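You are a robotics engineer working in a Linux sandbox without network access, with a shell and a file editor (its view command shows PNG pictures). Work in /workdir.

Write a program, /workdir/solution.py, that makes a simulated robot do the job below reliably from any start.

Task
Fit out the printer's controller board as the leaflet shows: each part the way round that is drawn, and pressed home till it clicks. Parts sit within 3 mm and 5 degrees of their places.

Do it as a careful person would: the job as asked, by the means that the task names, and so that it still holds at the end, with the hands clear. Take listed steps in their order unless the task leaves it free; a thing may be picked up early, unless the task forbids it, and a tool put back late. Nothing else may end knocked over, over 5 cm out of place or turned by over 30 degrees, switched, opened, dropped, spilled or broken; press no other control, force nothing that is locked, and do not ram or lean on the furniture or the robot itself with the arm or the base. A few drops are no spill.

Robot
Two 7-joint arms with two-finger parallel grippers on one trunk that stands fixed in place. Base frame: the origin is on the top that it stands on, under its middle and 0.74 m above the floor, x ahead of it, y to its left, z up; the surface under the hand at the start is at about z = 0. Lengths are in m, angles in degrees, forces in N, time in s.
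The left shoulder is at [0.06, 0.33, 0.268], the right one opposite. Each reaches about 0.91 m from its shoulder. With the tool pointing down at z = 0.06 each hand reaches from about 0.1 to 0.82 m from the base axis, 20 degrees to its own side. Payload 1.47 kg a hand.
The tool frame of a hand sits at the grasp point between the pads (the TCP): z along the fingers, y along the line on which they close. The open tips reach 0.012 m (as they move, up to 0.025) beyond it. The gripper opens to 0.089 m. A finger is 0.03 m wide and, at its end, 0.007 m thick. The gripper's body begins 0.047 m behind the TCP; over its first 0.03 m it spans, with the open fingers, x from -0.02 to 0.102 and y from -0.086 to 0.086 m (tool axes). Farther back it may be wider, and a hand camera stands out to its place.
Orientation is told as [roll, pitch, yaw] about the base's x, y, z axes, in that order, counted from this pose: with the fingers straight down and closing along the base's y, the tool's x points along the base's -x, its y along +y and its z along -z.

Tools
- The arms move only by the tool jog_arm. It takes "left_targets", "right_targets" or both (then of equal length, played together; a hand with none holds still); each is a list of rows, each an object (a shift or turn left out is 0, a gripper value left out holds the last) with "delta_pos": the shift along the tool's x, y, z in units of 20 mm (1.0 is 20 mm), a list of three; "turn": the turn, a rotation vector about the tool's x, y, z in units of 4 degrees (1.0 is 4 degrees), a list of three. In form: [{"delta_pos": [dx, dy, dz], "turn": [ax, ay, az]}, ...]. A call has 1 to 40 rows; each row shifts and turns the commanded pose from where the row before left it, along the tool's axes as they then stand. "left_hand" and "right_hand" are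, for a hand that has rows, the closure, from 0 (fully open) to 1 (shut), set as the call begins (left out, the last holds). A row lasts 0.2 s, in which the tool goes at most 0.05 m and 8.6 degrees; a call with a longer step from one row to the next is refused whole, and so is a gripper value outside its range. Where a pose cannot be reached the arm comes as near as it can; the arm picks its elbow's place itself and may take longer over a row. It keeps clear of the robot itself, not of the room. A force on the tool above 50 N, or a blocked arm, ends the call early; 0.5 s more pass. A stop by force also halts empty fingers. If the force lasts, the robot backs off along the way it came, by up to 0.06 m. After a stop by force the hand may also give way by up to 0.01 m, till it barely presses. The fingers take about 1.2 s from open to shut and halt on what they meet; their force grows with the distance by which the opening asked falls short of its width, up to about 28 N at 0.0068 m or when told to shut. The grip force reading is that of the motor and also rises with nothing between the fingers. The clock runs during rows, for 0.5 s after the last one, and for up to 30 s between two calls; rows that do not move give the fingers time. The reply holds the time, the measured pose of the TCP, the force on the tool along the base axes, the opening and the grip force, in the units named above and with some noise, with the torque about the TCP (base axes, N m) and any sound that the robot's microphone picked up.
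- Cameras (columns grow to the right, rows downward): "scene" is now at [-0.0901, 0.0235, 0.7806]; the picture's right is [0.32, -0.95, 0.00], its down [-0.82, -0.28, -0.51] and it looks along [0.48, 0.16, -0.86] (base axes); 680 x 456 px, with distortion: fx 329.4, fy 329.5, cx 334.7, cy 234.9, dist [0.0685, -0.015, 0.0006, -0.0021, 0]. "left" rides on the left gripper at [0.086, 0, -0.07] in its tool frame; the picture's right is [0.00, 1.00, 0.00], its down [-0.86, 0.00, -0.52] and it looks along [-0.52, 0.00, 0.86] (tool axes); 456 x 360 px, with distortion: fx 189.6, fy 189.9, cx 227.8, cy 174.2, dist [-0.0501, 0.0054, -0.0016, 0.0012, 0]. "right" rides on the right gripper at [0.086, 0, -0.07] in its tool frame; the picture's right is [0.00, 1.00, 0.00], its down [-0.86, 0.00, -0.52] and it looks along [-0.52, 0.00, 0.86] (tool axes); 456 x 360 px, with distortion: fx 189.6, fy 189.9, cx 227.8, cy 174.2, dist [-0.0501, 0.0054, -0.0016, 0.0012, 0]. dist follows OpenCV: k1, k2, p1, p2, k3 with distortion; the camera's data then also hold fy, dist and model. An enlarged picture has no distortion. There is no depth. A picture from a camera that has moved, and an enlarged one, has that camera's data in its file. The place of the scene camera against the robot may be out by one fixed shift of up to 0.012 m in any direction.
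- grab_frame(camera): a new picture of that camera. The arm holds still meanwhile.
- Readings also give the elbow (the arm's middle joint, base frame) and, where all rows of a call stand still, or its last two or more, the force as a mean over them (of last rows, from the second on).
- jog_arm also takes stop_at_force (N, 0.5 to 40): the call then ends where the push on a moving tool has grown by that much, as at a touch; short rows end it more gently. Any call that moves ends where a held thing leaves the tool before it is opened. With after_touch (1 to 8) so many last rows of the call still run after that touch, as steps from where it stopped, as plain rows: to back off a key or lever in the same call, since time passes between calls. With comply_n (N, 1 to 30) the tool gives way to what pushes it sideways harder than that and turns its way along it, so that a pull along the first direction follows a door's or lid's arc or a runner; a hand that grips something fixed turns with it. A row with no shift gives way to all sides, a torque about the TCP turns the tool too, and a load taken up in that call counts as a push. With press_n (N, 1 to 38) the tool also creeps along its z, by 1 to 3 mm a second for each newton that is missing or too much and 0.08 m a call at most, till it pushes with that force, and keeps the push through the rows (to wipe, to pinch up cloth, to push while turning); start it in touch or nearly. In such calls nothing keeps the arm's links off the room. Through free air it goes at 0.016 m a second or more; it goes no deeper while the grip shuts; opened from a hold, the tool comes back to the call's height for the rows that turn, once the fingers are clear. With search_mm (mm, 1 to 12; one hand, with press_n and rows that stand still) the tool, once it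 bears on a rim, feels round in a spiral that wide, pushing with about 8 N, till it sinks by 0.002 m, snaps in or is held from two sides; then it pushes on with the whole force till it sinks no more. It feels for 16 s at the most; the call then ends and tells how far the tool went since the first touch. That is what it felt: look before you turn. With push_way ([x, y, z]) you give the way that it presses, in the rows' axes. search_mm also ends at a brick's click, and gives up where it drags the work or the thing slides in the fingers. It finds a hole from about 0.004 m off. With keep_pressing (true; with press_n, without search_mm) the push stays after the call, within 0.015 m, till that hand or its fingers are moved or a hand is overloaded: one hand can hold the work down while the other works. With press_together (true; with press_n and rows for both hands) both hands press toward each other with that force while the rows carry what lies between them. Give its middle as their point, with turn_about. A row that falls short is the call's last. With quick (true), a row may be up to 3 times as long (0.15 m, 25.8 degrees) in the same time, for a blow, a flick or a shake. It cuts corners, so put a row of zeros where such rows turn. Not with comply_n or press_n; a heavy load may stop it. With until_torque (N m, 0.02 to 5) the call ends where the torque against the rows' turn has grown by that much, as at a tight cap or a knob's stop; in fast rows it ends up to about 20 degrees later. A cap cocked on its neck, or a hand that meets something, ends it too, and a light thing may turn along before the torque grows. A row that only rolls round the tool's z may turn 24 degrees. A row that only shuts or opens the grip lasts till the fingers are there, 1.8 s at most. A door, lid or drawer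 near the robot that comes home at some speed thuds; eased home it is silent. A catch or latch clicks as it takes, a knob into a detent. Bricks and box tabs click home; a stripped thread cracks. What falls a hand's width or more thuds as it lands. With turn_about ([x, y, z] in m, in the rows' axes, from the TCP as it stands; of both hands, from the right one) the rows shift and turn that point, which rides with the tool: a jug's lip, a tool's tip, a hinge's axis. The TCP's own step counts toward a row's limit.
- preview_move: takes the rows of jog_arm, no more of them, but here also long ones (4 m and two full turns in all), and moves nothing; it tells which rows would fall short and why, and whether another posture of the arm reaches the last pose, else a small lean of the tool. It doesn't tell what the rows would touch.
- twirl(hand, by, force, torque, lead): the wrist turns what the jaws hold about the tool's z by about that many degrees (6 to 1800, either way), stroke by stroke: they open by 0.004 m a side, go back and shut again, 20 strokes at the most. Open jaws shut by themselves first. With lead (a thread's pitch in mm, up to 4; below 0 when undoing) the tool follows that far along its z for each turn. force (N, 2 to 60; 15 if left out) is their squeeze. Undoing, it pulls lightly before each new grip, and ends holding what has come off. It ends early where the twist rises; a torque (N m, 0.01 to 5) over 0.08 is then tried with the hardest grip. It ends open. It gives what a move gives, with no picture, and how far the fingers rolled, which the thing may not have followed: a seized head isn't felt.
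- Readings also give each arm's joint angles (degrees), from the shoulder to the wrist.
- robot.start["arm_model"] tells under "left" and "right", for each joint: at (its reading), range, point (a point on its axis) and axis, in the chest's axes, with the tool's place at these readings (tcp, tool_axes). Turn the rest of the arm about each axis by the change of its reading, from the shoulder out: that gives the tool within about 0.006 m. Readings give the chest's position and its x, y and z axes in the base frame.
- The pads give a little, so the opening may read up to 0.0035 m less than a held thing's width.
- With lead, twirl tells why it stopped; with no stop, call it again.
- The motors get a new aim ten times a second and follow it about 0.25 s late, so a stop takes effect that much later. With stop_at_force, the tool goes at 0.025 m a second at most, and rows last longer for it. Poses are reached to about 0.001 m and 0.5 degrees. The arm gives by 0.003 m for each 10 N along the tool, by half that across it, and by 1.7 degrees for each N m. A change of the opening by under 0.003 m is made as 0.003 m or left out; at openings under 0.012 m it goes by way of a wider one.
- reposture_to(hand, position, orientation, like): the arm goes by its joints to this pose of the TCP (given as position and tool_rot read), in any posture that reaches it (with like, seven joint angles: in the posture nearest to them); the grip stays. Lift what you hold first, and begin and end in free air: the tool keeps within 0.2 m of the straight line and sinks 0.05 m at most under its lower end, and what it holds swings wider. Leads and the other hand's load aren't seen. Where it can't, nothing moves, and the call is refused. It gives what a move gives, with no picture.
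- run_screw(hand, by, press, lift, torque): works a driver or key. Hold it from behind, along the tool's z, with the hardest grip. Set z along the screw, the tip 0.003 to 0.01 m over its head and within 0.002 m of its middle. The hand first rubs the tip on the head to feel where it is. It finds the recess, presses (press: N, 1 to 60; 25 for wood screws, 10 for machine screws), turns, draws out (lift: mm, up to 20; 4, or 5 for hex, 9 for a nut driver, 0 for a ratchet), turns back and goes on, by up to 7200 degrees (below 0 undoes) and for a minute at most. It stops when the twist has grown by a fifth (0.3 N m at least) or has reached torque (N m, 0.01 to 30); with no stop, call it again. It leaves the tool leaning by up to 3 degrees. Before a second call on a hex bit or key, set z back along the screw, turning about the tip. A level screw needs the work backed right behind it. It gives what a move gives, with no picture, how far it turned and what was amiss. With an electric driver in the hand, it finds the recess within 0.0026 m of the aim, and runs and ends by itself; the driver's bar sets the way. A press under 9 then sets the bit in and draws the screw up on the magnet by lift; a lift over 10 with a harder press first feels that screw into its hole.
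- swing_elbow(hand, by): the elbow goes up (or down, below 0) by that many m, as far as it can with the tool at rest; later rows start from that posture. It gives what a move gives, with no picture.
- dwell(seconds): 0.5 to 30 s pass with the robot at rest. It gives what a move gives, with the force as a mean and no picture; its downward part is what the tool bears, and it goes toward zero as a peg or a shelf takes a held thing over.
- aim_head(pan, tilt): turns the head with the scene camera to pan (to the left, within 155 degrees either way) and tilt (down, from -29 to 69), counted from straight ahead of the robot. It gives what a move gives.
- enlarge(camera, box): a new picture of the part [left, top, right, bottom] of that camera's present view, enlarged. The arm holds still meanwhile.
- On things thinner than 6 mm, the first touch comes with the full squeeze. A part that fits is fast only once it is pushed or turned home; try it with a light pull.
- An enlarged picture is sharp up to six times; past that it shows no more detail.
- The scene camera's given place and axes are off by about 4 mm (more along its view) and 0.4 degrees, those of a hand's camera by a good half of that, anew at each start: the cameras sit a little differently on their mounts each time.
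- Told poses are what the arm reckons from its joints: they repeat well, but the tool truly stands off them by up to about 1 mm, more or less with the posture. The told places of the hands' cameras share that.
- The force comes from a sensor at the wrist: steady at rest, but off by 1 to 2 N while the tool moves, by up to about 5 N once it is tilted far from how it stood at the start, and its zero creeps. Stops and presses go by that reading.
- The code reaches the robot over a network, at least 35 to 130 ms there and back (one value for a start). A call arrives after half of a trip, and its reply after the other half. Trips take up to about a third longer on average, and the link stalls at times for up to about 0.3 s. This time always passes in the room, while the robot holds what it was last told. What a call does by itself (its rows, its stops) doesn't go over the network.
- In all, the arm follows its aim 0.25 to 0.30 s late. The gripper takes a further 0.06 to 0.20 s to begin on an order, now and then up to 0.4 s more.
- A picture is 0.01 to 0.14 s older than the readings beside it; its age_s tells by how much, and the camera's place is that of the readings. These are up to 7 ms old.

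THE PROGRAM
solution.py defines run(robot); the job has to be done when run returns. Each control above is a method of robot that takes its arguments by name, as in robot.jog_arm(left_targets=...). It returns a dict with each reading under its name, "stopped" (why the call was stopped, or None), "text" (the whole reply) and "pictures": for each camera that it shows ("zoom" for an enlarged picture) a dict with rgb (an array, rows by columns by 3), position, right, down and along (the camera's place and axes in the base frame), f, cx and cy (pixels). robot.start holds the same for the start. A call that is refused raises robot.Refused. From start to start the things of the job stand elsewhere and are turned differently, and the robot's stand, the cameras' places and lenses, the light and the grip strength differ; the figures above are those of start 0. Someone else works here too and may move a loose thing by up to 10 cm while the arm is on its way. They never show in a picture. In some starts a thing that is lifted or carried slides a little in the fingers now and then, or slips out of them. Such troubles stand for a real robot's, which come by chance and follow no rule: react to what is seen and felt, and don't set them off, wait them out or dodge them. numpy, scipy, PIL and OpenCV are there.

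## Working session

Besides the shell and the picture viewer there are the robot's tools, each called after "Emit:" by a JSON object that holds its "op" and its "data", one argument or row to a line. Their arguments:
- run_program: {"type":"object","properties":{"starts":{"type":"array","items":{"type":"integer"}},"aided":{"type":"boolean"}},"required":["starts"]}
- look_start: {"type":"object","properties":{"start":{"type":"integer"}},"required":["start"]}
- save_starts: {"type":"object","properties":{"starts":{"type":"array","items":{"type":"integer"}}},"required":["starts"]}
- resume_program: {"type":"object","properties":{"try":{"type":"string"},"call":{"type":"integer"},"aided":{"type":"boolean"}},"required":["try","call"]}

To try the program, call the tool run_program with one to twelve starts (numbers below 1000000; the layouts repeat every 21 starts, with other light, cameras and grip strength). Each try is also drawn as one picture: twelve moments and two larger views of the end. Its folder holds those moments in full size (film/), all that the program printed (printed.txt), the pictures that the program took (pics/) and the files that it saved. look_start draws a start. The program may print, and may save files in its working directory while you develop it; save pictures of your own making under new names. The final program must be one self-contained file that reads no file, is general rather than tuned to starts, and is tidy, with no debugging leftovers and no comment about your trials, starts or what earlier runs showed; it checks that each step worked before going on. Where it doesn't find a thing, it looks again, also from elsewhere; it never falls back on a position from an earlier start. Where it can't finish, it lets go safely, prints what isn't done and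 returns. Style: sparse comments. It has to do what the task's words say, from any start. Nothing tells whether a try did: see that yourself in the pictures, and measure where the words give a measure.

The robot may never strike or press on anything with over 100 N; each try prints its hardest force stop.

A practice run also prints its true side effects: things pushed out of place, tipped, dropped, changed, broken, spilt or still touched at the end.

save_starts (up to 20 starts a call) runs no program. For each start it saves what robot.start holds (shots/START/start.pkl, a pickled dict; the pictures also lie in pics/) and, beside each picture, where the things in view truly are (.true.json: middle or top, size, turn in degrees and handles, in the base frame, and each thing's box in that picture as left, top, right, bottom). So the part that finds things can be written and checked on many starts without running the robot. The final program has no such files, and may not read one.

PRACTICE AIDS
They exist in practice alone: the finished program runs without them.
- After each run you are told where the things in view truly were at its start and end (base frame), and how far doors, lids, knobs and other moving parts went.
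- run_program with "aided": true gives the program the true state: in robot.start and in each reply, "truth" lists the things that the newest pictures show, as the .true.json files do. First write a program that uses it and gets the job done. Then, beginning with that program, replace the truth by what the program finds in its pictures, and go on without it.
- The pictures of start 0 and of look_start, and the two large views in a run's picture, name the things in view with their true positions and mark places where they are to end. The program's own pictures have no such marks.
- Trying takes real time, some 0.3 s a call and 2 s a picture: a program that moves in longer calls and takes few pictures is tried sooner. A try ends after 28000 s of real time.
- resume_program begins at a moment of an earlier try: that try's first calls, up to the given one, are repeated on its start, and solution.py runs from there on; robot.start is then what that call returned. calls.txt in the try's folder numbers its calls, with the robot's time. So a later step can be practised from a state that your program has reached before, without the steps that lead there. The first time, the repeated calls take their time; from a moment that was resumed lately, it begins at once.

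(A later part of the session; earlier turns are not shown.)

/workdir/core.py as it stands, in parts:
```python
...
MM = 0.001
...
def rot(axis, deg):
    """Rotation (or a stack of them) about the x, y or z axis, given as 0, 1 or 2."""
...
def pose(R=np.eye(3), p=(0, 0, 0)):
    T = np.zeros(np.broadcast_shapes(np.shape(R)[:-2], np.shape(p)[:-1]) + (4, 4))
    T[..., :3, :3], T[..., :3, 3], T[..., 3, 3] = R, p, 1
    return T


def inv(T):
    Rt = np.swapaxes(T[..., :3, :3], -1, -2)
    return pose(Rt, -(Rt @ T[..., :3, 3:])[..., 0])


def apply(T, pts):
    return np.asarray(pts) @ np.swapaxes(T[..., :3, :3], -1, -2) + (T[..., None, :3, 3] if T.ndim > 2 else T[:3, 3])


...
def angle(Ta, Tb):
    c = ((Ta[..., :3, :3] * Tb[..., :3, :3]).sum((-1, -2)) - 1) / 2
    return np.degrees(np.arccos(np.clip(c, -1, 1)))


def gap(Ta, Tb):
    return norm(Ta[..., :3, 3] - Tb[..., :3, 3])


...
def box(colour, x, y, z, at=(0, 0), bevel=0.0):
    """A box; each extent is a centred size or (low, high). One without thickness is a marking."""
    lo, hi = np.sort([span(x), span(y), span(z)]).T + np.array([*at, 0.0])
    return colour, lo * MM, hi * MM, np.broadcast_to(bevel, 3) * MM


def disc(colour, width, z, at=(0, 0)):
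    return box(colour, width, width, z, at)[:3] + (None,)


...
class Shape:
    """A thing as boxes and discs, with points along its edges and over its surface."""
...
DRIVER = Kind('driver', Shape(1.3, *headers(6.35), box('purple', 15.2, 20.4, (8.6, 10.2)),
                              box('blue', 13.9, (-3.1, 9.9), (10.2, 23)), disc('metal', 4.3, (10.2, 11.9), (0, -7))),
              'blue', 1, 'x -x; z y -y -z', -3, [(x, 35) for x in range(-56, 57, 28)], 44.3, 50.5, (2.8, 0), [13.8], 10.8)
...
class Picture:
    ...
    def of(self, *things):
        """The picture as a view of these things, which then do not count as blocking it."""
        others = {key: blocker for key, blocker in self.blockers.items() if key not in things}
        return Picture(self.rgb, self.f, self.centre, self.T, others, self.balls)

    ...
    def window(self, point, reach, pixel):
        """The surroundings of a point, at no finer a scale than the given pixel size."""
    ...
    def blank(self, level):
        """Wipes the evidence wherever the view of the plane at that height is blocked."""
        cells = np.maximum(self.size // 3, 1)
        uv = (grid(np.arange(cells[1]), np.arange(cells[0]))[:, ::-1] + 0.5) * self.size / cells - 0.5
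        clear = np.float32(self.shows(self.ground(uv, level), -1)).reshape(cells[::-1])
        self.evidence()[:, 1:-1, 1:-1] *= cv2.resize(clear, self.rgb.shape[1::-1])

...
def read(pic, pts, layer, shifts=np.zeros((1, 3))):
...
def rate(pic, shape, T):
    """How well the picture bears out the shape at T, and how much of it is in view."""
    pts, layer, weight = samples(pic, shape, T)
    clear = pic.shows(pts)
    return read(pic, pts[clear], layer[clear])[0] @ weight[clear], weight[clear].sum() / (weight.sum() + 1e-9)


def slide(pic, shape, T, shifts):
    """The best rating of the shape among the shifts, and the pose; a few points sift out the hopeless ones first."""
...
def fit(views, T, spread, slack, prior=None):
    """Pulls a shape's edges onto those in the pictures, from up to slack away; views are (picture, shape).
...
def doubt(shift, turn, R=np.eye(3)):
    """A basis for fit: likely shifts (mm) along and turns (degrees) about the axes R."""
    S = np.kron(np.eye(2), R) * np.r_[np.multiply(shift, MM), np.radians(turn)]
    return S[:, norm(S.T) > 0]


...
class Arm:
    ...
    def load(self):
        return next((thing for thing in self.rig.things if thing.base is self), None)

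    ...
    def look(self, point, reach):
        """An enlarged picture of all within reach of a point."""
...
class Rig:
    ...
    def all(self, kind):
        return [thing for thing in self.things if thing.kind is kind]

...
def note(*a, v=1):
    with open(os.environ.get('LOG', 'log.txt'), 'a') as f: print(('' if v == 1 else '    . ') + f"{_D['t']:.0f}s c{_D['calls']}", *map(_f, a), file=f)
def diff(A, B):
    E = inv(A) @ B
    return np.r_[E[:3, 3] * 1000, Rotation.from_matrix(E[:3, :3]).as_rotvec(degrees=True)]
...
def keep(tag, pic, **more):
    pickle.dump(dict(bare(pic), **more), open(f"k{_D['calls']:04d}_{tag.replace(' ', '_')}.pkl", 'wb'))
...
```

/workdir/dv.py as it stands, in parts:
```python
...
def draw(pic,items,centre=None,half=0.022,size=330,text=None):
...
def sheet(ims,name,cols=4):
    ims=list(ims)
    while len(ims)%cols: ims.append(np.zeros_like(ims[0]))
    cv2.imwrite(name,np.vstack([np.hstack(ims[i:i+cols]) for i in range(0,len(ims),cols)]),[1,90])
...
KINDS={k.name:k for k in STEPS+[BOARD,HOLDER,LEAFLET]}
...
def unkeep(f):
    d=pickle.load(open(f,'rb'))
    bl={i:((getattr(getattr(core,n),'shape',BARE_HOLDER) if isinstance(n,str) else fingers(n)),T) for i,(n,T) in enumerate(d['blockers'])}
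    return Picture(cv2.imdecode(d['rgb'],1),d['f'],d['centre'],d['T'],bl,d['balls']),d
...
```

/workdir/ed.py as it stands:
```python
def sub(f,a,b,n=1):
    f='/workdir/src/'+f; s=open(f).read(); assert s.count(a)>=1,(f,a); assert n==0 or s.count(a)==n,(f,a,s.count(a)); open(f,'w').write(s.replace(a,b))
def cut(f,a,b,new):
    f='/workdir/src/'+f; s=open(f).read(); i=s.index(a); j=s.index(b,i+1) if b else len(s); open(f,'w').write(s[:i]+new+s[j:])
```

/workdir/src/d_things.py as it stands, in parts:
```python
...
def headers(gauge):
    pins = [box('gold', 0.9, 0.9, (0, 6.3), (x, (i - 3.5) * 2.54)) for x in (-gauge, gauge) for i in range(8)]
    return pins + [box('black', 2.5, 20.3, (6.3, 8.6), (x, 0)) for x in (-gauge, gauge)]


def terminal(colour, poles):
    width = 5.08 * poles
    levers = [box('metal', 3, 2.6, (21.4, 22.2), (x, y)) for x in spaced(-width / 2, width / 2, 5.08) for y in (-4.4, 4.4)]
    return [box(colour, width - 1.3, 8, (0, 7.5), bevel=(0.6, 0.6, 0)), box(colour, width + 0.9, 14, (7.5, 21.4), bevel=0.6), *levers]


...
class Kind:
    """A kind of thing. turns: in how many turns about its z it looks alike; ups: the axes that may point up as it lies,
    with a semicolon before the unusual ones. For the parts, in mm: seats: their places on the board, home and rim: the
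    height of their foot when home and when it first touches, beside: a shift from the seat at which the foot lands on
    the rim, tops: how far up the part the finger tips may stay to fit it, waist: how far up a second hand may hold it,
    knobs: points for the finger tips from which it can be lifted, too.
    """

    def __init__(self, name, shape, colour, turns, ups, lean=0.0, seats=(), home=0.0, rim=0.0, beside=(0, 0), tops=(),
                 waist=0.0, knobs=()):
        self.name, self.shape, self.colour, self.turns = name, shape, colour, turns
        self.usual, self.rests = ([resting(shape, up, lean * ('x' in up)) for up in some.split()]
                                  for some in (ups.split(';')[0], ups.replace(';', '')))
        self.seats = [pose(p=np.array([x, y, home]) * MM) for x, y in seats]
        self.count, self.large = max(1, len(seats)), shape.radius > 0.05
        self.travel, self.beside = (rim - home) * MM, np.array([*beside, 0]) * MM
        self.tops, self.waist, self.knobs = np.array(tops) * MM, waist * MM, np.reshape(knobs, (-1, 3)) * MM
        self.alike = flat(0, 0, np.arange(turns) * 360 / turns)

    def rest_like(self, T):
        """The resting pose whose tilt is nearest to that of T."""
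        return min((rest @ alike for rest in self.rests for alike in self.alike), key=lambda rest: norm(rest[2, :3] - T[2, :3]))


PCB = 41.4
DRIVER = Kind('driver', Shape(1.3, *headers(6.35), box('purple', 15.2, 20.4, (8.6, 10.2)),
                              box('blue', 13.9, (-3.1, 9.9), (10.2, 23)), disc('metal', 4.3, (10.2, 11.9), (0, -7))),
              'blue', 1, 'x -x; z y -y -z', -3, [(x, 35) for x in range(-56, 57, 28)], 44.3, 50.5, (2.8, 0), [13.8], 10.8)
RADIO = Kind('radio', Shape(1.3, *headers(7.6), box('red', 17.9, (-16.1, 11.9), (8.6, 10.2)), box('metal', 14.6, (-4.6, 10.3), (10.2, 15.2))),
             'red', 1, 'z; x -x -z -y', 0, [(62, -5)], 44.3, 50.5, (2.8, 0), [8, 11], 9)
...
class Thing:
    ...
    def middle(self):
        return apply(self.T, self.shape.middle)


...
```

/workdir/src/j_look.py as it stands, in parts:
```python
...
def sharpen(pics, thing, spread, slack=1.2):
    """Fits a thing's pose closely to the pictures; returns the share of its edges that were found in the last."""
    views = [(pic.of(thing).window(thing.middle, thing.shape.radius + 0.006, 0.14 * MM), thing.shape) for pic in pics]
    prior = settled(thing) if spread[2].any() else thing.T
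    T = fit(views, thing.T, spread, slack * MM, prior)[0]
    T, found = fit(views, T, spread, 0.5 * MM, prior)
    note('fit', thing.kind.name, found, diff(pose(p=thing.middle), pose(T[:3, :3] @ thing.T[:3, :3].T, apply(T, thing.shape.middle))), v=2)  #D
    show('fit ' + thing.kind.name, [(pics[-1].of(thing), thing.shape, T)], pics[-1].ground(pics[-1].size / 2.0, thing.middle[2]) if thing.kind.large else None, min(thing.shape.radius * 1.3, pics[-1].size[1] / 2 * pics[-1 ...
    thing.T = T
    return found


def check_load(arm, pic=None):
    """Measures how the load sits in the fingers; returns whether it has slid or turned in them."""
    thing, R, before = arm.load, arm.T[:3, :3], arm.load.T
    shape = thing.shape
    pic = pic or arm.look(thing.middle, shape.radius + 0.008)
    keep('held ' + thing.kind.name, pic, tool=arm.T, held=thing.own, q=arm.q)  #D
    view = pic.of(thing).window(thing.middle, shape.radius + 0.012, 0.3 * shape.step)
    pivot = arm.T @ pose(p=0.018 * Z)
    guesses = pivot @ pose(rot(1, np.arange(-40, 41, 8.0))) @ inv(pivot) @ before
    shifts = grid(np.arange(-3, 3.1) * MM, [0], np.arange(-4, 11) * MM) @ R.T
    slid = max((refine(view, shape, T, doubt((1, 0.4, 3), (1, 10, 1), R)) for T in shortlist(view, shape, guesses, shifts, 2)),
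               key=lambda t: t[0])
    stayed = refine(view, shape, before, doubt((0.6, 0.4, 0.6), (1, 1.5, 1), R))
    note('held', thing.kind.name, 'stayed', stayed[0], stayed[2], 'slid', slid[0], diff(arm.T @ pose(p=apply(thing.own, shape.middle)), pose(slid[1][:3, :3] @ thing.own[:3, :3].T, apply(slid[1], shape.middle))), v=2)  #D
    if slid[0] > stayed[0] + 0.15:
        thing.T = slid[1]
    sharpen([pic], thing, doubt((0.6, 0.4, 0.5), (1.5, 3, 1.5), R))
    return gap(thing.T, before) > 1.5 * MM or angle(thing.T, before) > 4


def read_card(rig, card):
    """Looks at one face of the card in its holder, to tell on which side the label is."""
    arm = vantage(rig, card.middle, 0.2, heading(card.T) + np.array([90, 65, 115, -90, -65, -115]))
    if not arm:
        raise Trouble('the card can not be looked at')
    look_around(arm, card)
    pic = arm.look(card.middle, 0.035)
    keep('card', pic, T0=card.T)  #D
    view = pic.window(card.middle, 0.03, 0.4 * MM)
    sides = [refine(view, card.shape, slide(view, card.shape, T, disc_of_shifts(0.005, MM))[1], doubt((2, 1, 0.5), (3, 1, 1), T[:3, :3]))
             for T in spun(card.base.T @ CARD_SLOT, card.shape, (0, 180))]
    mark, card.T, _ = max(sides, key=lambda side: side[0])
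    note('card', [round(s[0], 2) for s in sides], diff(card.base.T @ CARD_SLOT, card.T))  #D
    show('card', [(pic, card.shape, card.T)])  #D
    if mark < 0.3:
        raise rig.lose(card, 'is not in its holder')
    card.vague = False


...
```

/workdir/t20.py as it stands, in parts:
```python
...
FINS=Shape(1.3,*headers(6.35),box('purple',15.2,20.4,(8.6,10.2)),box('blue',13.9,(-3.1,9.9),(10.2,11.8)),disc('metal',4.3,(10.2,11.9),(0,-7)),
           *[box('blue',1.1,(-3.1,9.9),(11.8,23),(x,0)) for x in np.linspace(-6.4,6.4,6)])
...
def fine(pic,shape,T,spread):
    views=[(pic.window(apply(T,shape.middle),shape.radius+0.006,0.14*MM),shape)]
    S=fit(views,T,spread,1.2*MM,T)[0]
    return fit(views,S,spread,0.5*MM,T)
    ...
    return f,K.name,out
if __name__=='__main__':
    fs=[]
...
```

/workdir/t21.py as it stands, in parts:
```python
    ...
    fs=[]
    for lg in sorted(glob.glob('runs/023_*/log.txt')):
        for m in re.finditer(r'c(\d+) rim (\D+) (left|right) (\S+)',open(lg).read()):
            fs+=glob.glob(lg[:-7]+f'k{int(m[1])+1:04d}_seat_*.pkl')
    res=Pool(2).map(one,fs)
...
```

```bash
cd /workdir && cat > t22.py <<'E'
from t20 import *
import re
def newer(pic,shape,before,tool,w=1.0,pen=0.008,base=0.12):
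    R=tool[:3,:3]
    view=pic.window(apply(before,shape.middle),shape.radius+0.012,0.22*shape.step)
    pivot=tool@pose(p=0.016*Z)
    shifts=np.arange(-6,9,0.5)[:,None]*MM*R[:,2]
    view.blank(apply(before,shape.middle)[2])
    def judge(T,spread):
        S=fit([(view,shape)],T,spread,0.8*shape.step)[0]
        T,found=fit([(view,shape)],S,spread,0.4*MM,T)
        return rate(view,shape,T)[0]+w*found,T
    stayed=judge(before,doubt((0.6,0.4,0.6),(1,1.5,1),R))
    turns=np.arange(-40,41,4.0)
    tr=[slide(view,shape,T,shifts) for T in pivot@pose(rot(1,turns))@inv(pivot)@before]
    best=[]
    for i in np.argsort([pen*abs(a)-t[0] for a,t in zip(turns,tr)]):
        if len(best)<4 and all(abs(i-j)>1 for j in best): best.append(i)
    c=[judge(tr[i][1],doubt((1.5,0.4,2),(1,4,1),R)) for i in best]
    c=[(m-base-pen*angle(T,before),T) for m,T in c]
    return max(c+[(stayed[0],before)],key=lambda t:t[0])[1]
def one(f):
    pic,d=unkeep(f); K=KINDS[f.split('_seat_')[1][:-4].replace('_',' ')]; tool=d['tool']; T0=tool@d['held']
    pic.blockers={k:b for k,b in pic.blockers.items() if gap(b[1],T0)>1e-6 or b[0] is not K.shape}
    R=tool[:3,:3]; out={}; S=FINS if K is DRIVER else K.shape
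    T0=fine(pic,S,T0,doubt((1,0.5,0.05),(1,3,1),R))[0]
    rng=np.random.default_rng(len(f)+int(f.split('/k')[1][:4]))
    P=[T0]
    for s in (-1,0,1):
        pivot=tool@pose(p=rng.uniform(0.01,0.022)*Z)
        P.append(pivot@pose(rot(1,s*rng.uniform(5,13)),(0,0,rng.uniform(-3.5,-2)*MM))@inv(pivot)@T0)
    for name,fn,shape in [('old',old,K.shape),('newer',newer,S)]:
        r=[fine(pic,shape,fn(pic,shape,T,tool),doubt((0.6,0.4,0.5),(1.5,3,1.5),R))[0] for T in P]
        out[name]=[(angle(T,T0),*((T-T0)[:3,3]@R*1000)) for T in r]
    return K.name,out,f
if __name__=='__main__':
    fs=[]
    for lg in sorted(glob.glob('runs/023_*/log.txt')):
        for m in re.finditer(r'c(\d+) rim (\D+) (left|right) (\S+)',open(lg).read()):
            fs+=glob.glob(lg[:-7]+f'k{int(m[1])+1:04d}_seat_*.pkl')
    res=Pool(2).map(one,fs); pickle.dump(res,open('tmp/t22.pkl','wb'))
    for k in sorted(set(r[0] for r in res)):
        for v in ('old','newer'):
            a=np.abs(np.array([r[1][v] for r in res if r[0]==k])); b=a[:,1:].reshape(-1,4)
            print(k,v,len(a),'still bad',((a[:,0,0]>3)|(a[:,0,3]>1)).sum(),'| slid: ang>3',(b[:,0]>3).sum(),'z>2',(b[:,3]>2).sum(),'x>2',(b[:,1]>2).sum(),'med',np.median(b,0).round(2))
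E
OMP_NUM_THREADS=1 timeout 560 python t22.py
```

```text
card old 6 still bad 0 | slid: ang>3 12 z>2 17 x>2 12 med [8.02 4.41 0.06 3.  ]
card newer 6 still bad 0 | slid: ang>3 12 z>2 15 x>2 12 med [7.76 4.41 0.06 2.84]
driver old 60 still bad 5 | slid: ang>3 82 z>2 113 x>2 89 med [2.4  1.97 0.07 2.47]
driver newer 60 still bad 5 | slid: ang>3 21 z>2 9 x>2 6 med [0.63 0.29 0.03 0.32]
fuse old 7 still bad 0 | slid: ang>3 9 z>2 15 x>2 14 med [2.6  3.62 0.05 2.87]
fuse newer 7 still bad 0 | slid: ang>3 1 z>2 1 x>2 1 med [0.32 0.34 0.01 0.32]
narrow terminal old 15 still bad 0 | slid: ang>3 31 z>2 18 x>2 35 med [15.63  5.5   0.04  1.71]
narrow terminal newer 15 still bad 0 | slid: ang>3 0 z>2 0 x>2 0 med [0.32 0.23 0.01 0.35]
pillar old 4 still bad 0 | slid: ang>3 0 z>2 0 x>2 0 med [0.86 0.66 0.04 1.15]
pillar newer 4 still bad 0 | slid: ang>3 0 z>2 0 x>2 0 med [0.04 0.11 0.01 0.14]
radio old 23 still bad 0 | slid: ang>3 37 z>2 32 x>2 43 med [3.46 3.13 0.11 1.83]
radio newer 23 still bad 7 | slid: ang>3 19 z>2 10 x>2 18 med [0.81 0.63 0.04 0.64]
relay old 9 still bad 0 | slid: ang>3 13 z>2 11 x>2 8 med [2.43 1.03 0.08 1.79]
relay newer 9 still bad 1 | slid: ang>3 0 z>2 0 x>2 0 med [0.47 0.23 0.08 0.48]
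wide terminal old 6 still bad 0 | slid: ang>3 2 z>2 2 x>2 5 med [0.69 1.06 0.03 0.84]
wide terminal newer 6 still bad 0 | slid: ang>3 0 z>2 0 x>2 0 med [0.23 0.24 0.02 0.32]
```

```bash
cd /workdir && cat > tmp/b3.py <<'E'
from t22 import *
res=pickle.load(open('tmp/t22.pkl','rb')); ims=[]
for k,o,f in res:
    a=np.abs(np.array(o['newer']))
    if k=='card' and len(ims)<4 or k in('radio','driver') and (a[0,0]>3 or a[0,3]>1):
        pic,d=unkeep(f); K=KINDS[k]; tool=d['tool']; T0=tool@d['held']; S=FINS if K is DRIVER else K.shape
        pic.blockers={k:b for k,b in pic.blockers.items() if gap(b[1],T0)>1e-6 or b[0] is not K.shape}
        T=fine(pic,S,newer(pic,S,T0,tool),doubt((0.6,0.4,0.5),(1.5,3,1.5),tool[:3,:3]))[0]
        ims.append(draw(pic,[(S,T)],half=0.02,size=390,text=f[8:23]+str(np.array(o['newer'][0]).round(1))))
sheet(ims[:16],'tmp/a.jpg',4)
E
python tmp/b3.py
```

```text
(no output)
```

View /workdir/tmp/a.jpg

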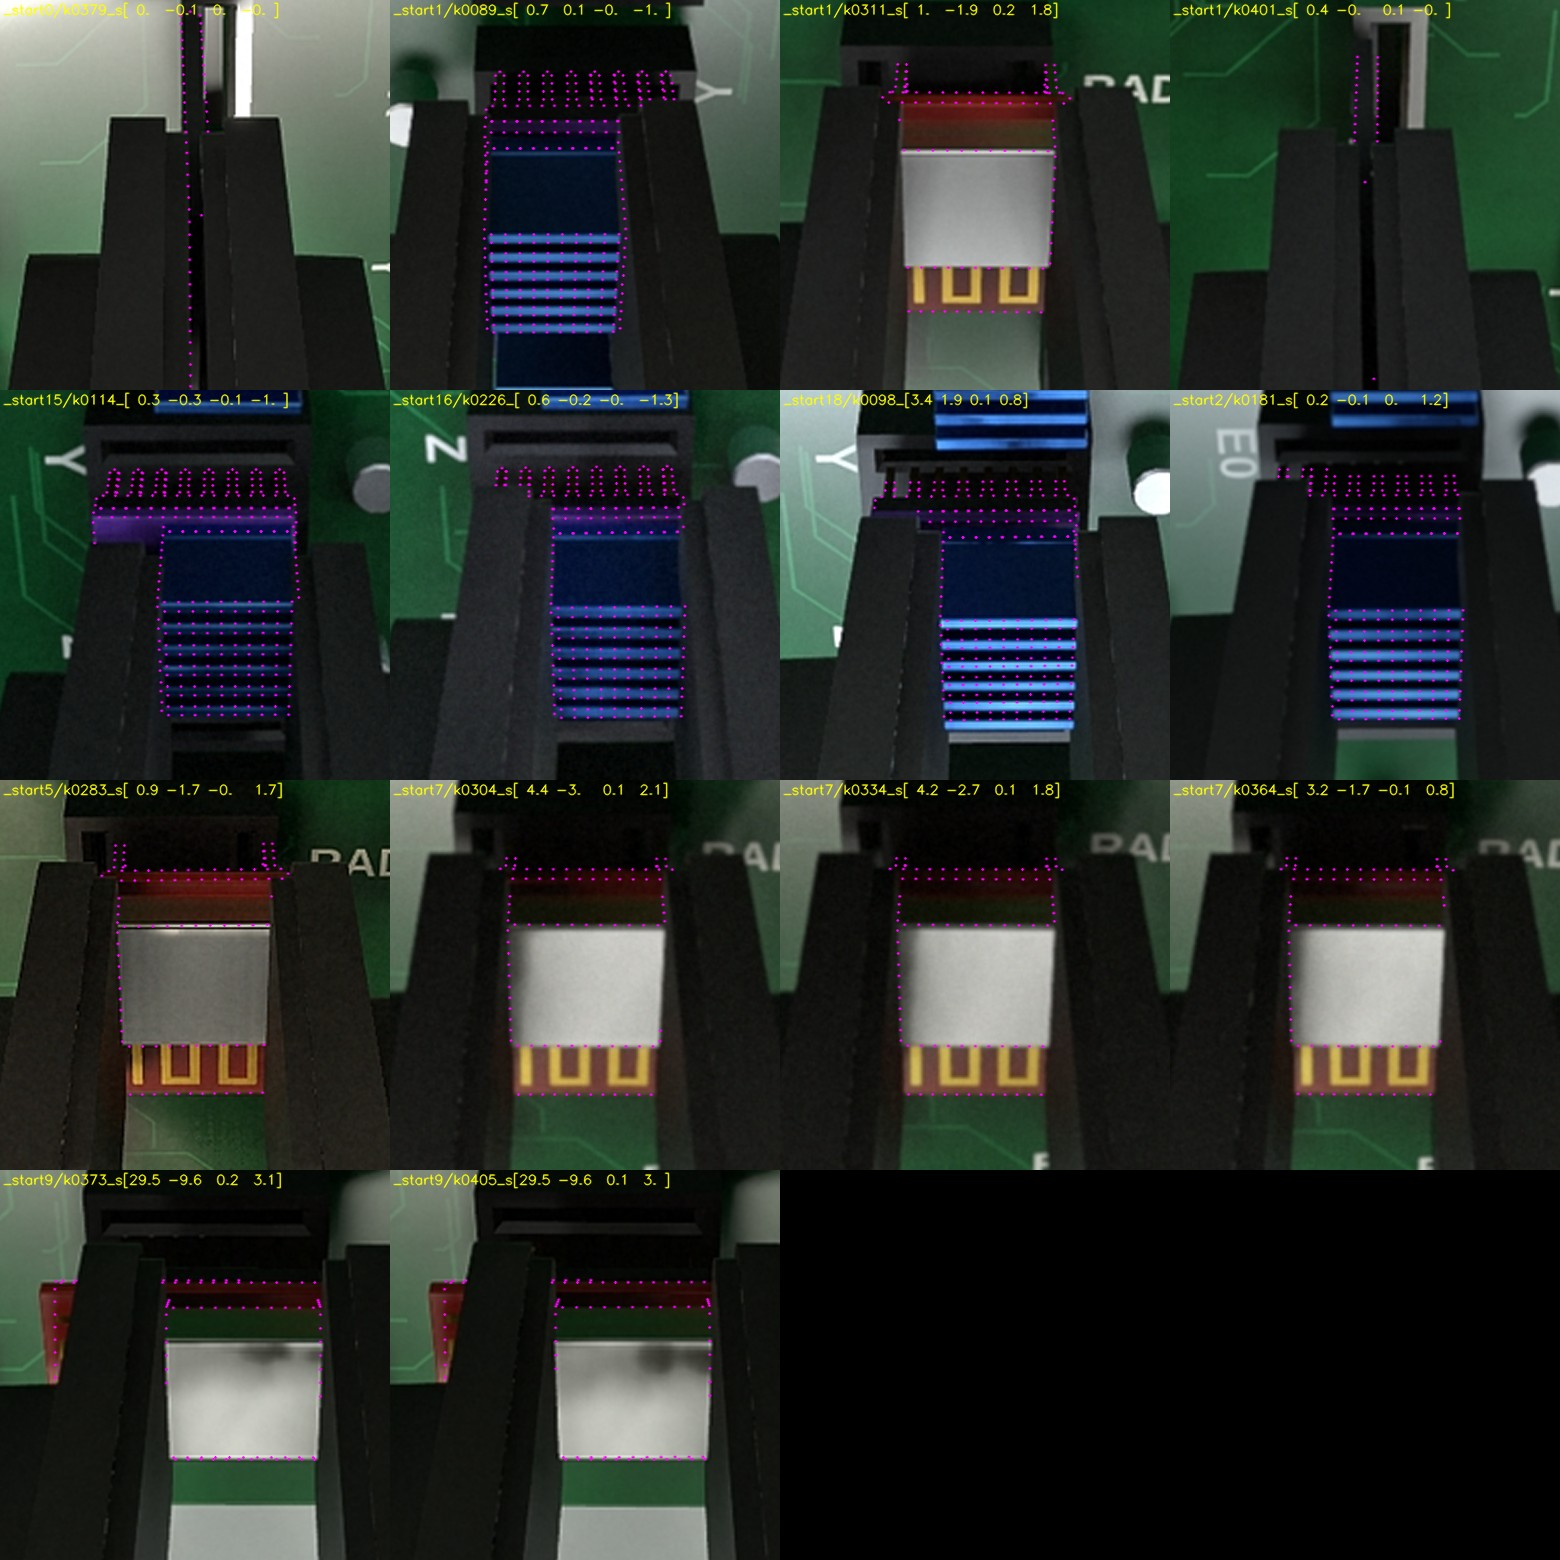

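```bash
cd /workdir && cp -r src tmp/src_ctx7 && cat > tmp/e1.py <<'E'
from ed import *
# ---- shapes
sub('d_things.py','''def terminal(colour, poles):''','''def driver(*heat_sink):
    return Shape(1.3, *headers(6.35), box('purple', 15.2, 20.4, (8.6, 10.2)), disc('metal', 4.3, (10.2, 11.9), (0, -7)),
                 *[box('blue', x, (-3.1, 9.9), z) for x, z in heat_sink])


def terminal(colour, poles):''')
cut('d_things.py',"DRIVER = Kind(","RADIO = Kind(","""DRIVER = Kind('driver', driver((13.9, (10.2, 23))), 'blue', 1, 'x -x; z y -y -z', -3, [(x, 35) for x in range(-56, 57, 28)],
              44.3, 50.5, (2.8, 0), [13.8], 10.8)
DRIVER.detail = driver((13.9, (10.2, 11.8)), *[((x - 0.55, x + 0.55), (11.8, 23)) for x in np.linspace(-6.4, 6.4, 6)])
""")
sub('d_things.py',"self.name, self.shape, self.colour, self.turns = name, shape, colour, turns","self.name, self.shape, self.detail, self.colour, self.turns = name, shape, shape, colour, turns")
sub('d_things.py',"knobs: points for the finger tips from which it can be lifted, too.","knobs: points for the finger tips from which it can be lifted, too. detail is the shape for close pictures.")
sub('j_look.py',"0.14 * MM), thing.shape) for pic in pics]","0.14 * MM), thing.kind.detail) for pic in pics]")
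cut('j_look.py',"def check_load(","def read_card(",'''def check_load(arm, pic=None):
    """Measures how the load sits in the fingers; returns whether it has slid or turned in them."""
    thing, R, before = arm.load, arm.T[:3, :3], arm.load.T
    shape = thing.kind.detail
    pic = pic or arm.look(thing.middle, shape.radius + 0.008)
    keep('held ' + thing.kind.name, pic, tool=arm.T, held=thing.own, q=arm.q)  #D
    view = pic.of(thing).window(thing.middle, shape.radius + 0.012, 0.22 * shape.step)
    view.blank(thing.middle[2])

    def judge(guess, spread):
        T, found = fit([(view, shape)], fit([(view, shape)], guess, spread, 0.8 * shape.step)[0], spread, 0.4 * MM, guess)
        return rate(view, shape, T)[0] + found - 0.015 * angle(T, before), T

    pivot, shifts = arm.T @ pose(p=0.016 * Z), np.arange(-6, 9, 0.5)[:, None] * MM * R[:, 2]
    slides = [slide(view, shape, T, shifts) for T in pivot @ pose(rot(1, np.arange(-40, 41, 4.0))) @ inv(pivot) @ before]
    guesses = []
    for _, T in sorted(slides, key=lambda t: 0.01 * angle(t[1], before) - t[0]):
        if len(guesses) < 4 and all(angle(T, other) > 6 for other in guesses):
            guesses.append(T)
    slid = max((judge(T, doubt((1.5, 0.4, 2), (1, 4, 1), R)) for T in guesses), key=lambda t: t[0])
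    stayed = judge(before, doubt((0.6, 0.4, 0.6), (1, 1.5, 1), R))
    note('held', thing.kind.name, 'stayed', stayed[0], 1.0, 'slid', slid[0], diff(arm.T @ pose(p=apply(thing.own, shape.middle)), pose(slid[1][:3, :3] @ thing.own[:3, :3].T, apply(slid[1], shape.middle))), v=2)  #D
    if slid[0] > stayed[0] + 0.15:
        thing.T = slid[1]
    sharpen([pic], thing, doubt((0.6, 0.4, 0.5), (1.5, 3, 1.5), R))
    return gap(thing.T, before) > 1.5 * MM or angle(thing.T, before) > 4


''')
E
python tmp/e1.py && sed -i 's/w=1.0,pen=0.008,base=0.12):\n    R=tool\[:3,:3\]\n    view=pic.window(apply(before,shape.middle),shape.radius+0.012,0.22/XX/' t22.py && python - <<'E'
s=open('/workdir/t22.py').read().replace("def newer(pic,shape,before,tool,w=1.0,pen=0.008,base=0.12)","def newer(pic,shape,before,tool,w=1.0,pen=0.015,base=0.15)").replace("[pen*abs(a)-t[0]","[0.01*abs(a)-t[0]").replace("[('old',old,K.shape),('newer',newer,S)]","[('newer',newer,S)]").replace("('old','newer')","('newer',)")
open('/workdir/t22.py','w').write(s)
E
OMP_NUM_THREADS=1 timeout 560 python t22.py
```

```text
card newer 6 still bad 0 | slid: ang>3 12 z>2 17 x>2 12 med [8.02 4.41 0.06 3.  ]
driver newer 60 still bad 4 | slid: ang>3 30 z>2 12 x>2 16 med [0.71 0.32 0.03 0.35]
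fuse newer 7 still bad 0 | slid: ang>3 5 z>2 5 x>2 5 med [0.34 0.36 0.01 0.41]
narrow terminal newer 15 still bad 0 | slid: ang>3 0 z>2 0 x>2 0 med [0.34 0.23 0.01 0.35]
pillar newer 4 still bad 0 | slid: ang>3 0 z>2 0 x>2 0 med [0.04 0.11 0.01 0.14]
radio newer 23 still bad 3 | slid: ang>3 17 z>2 6 x>2 14 med [0.85 0.69 0.04 0.64]
relay newer 9 still bad 1 | slid: ang>3 1 z>2 1 x>2 0 med [0.47 0.23 0.08 0.48]
wide terminal newer 6 still bad 0 | slid: ang>3 0 z>2 0 x>2 0 med [0.23 0.24 0.02 0.32]
```

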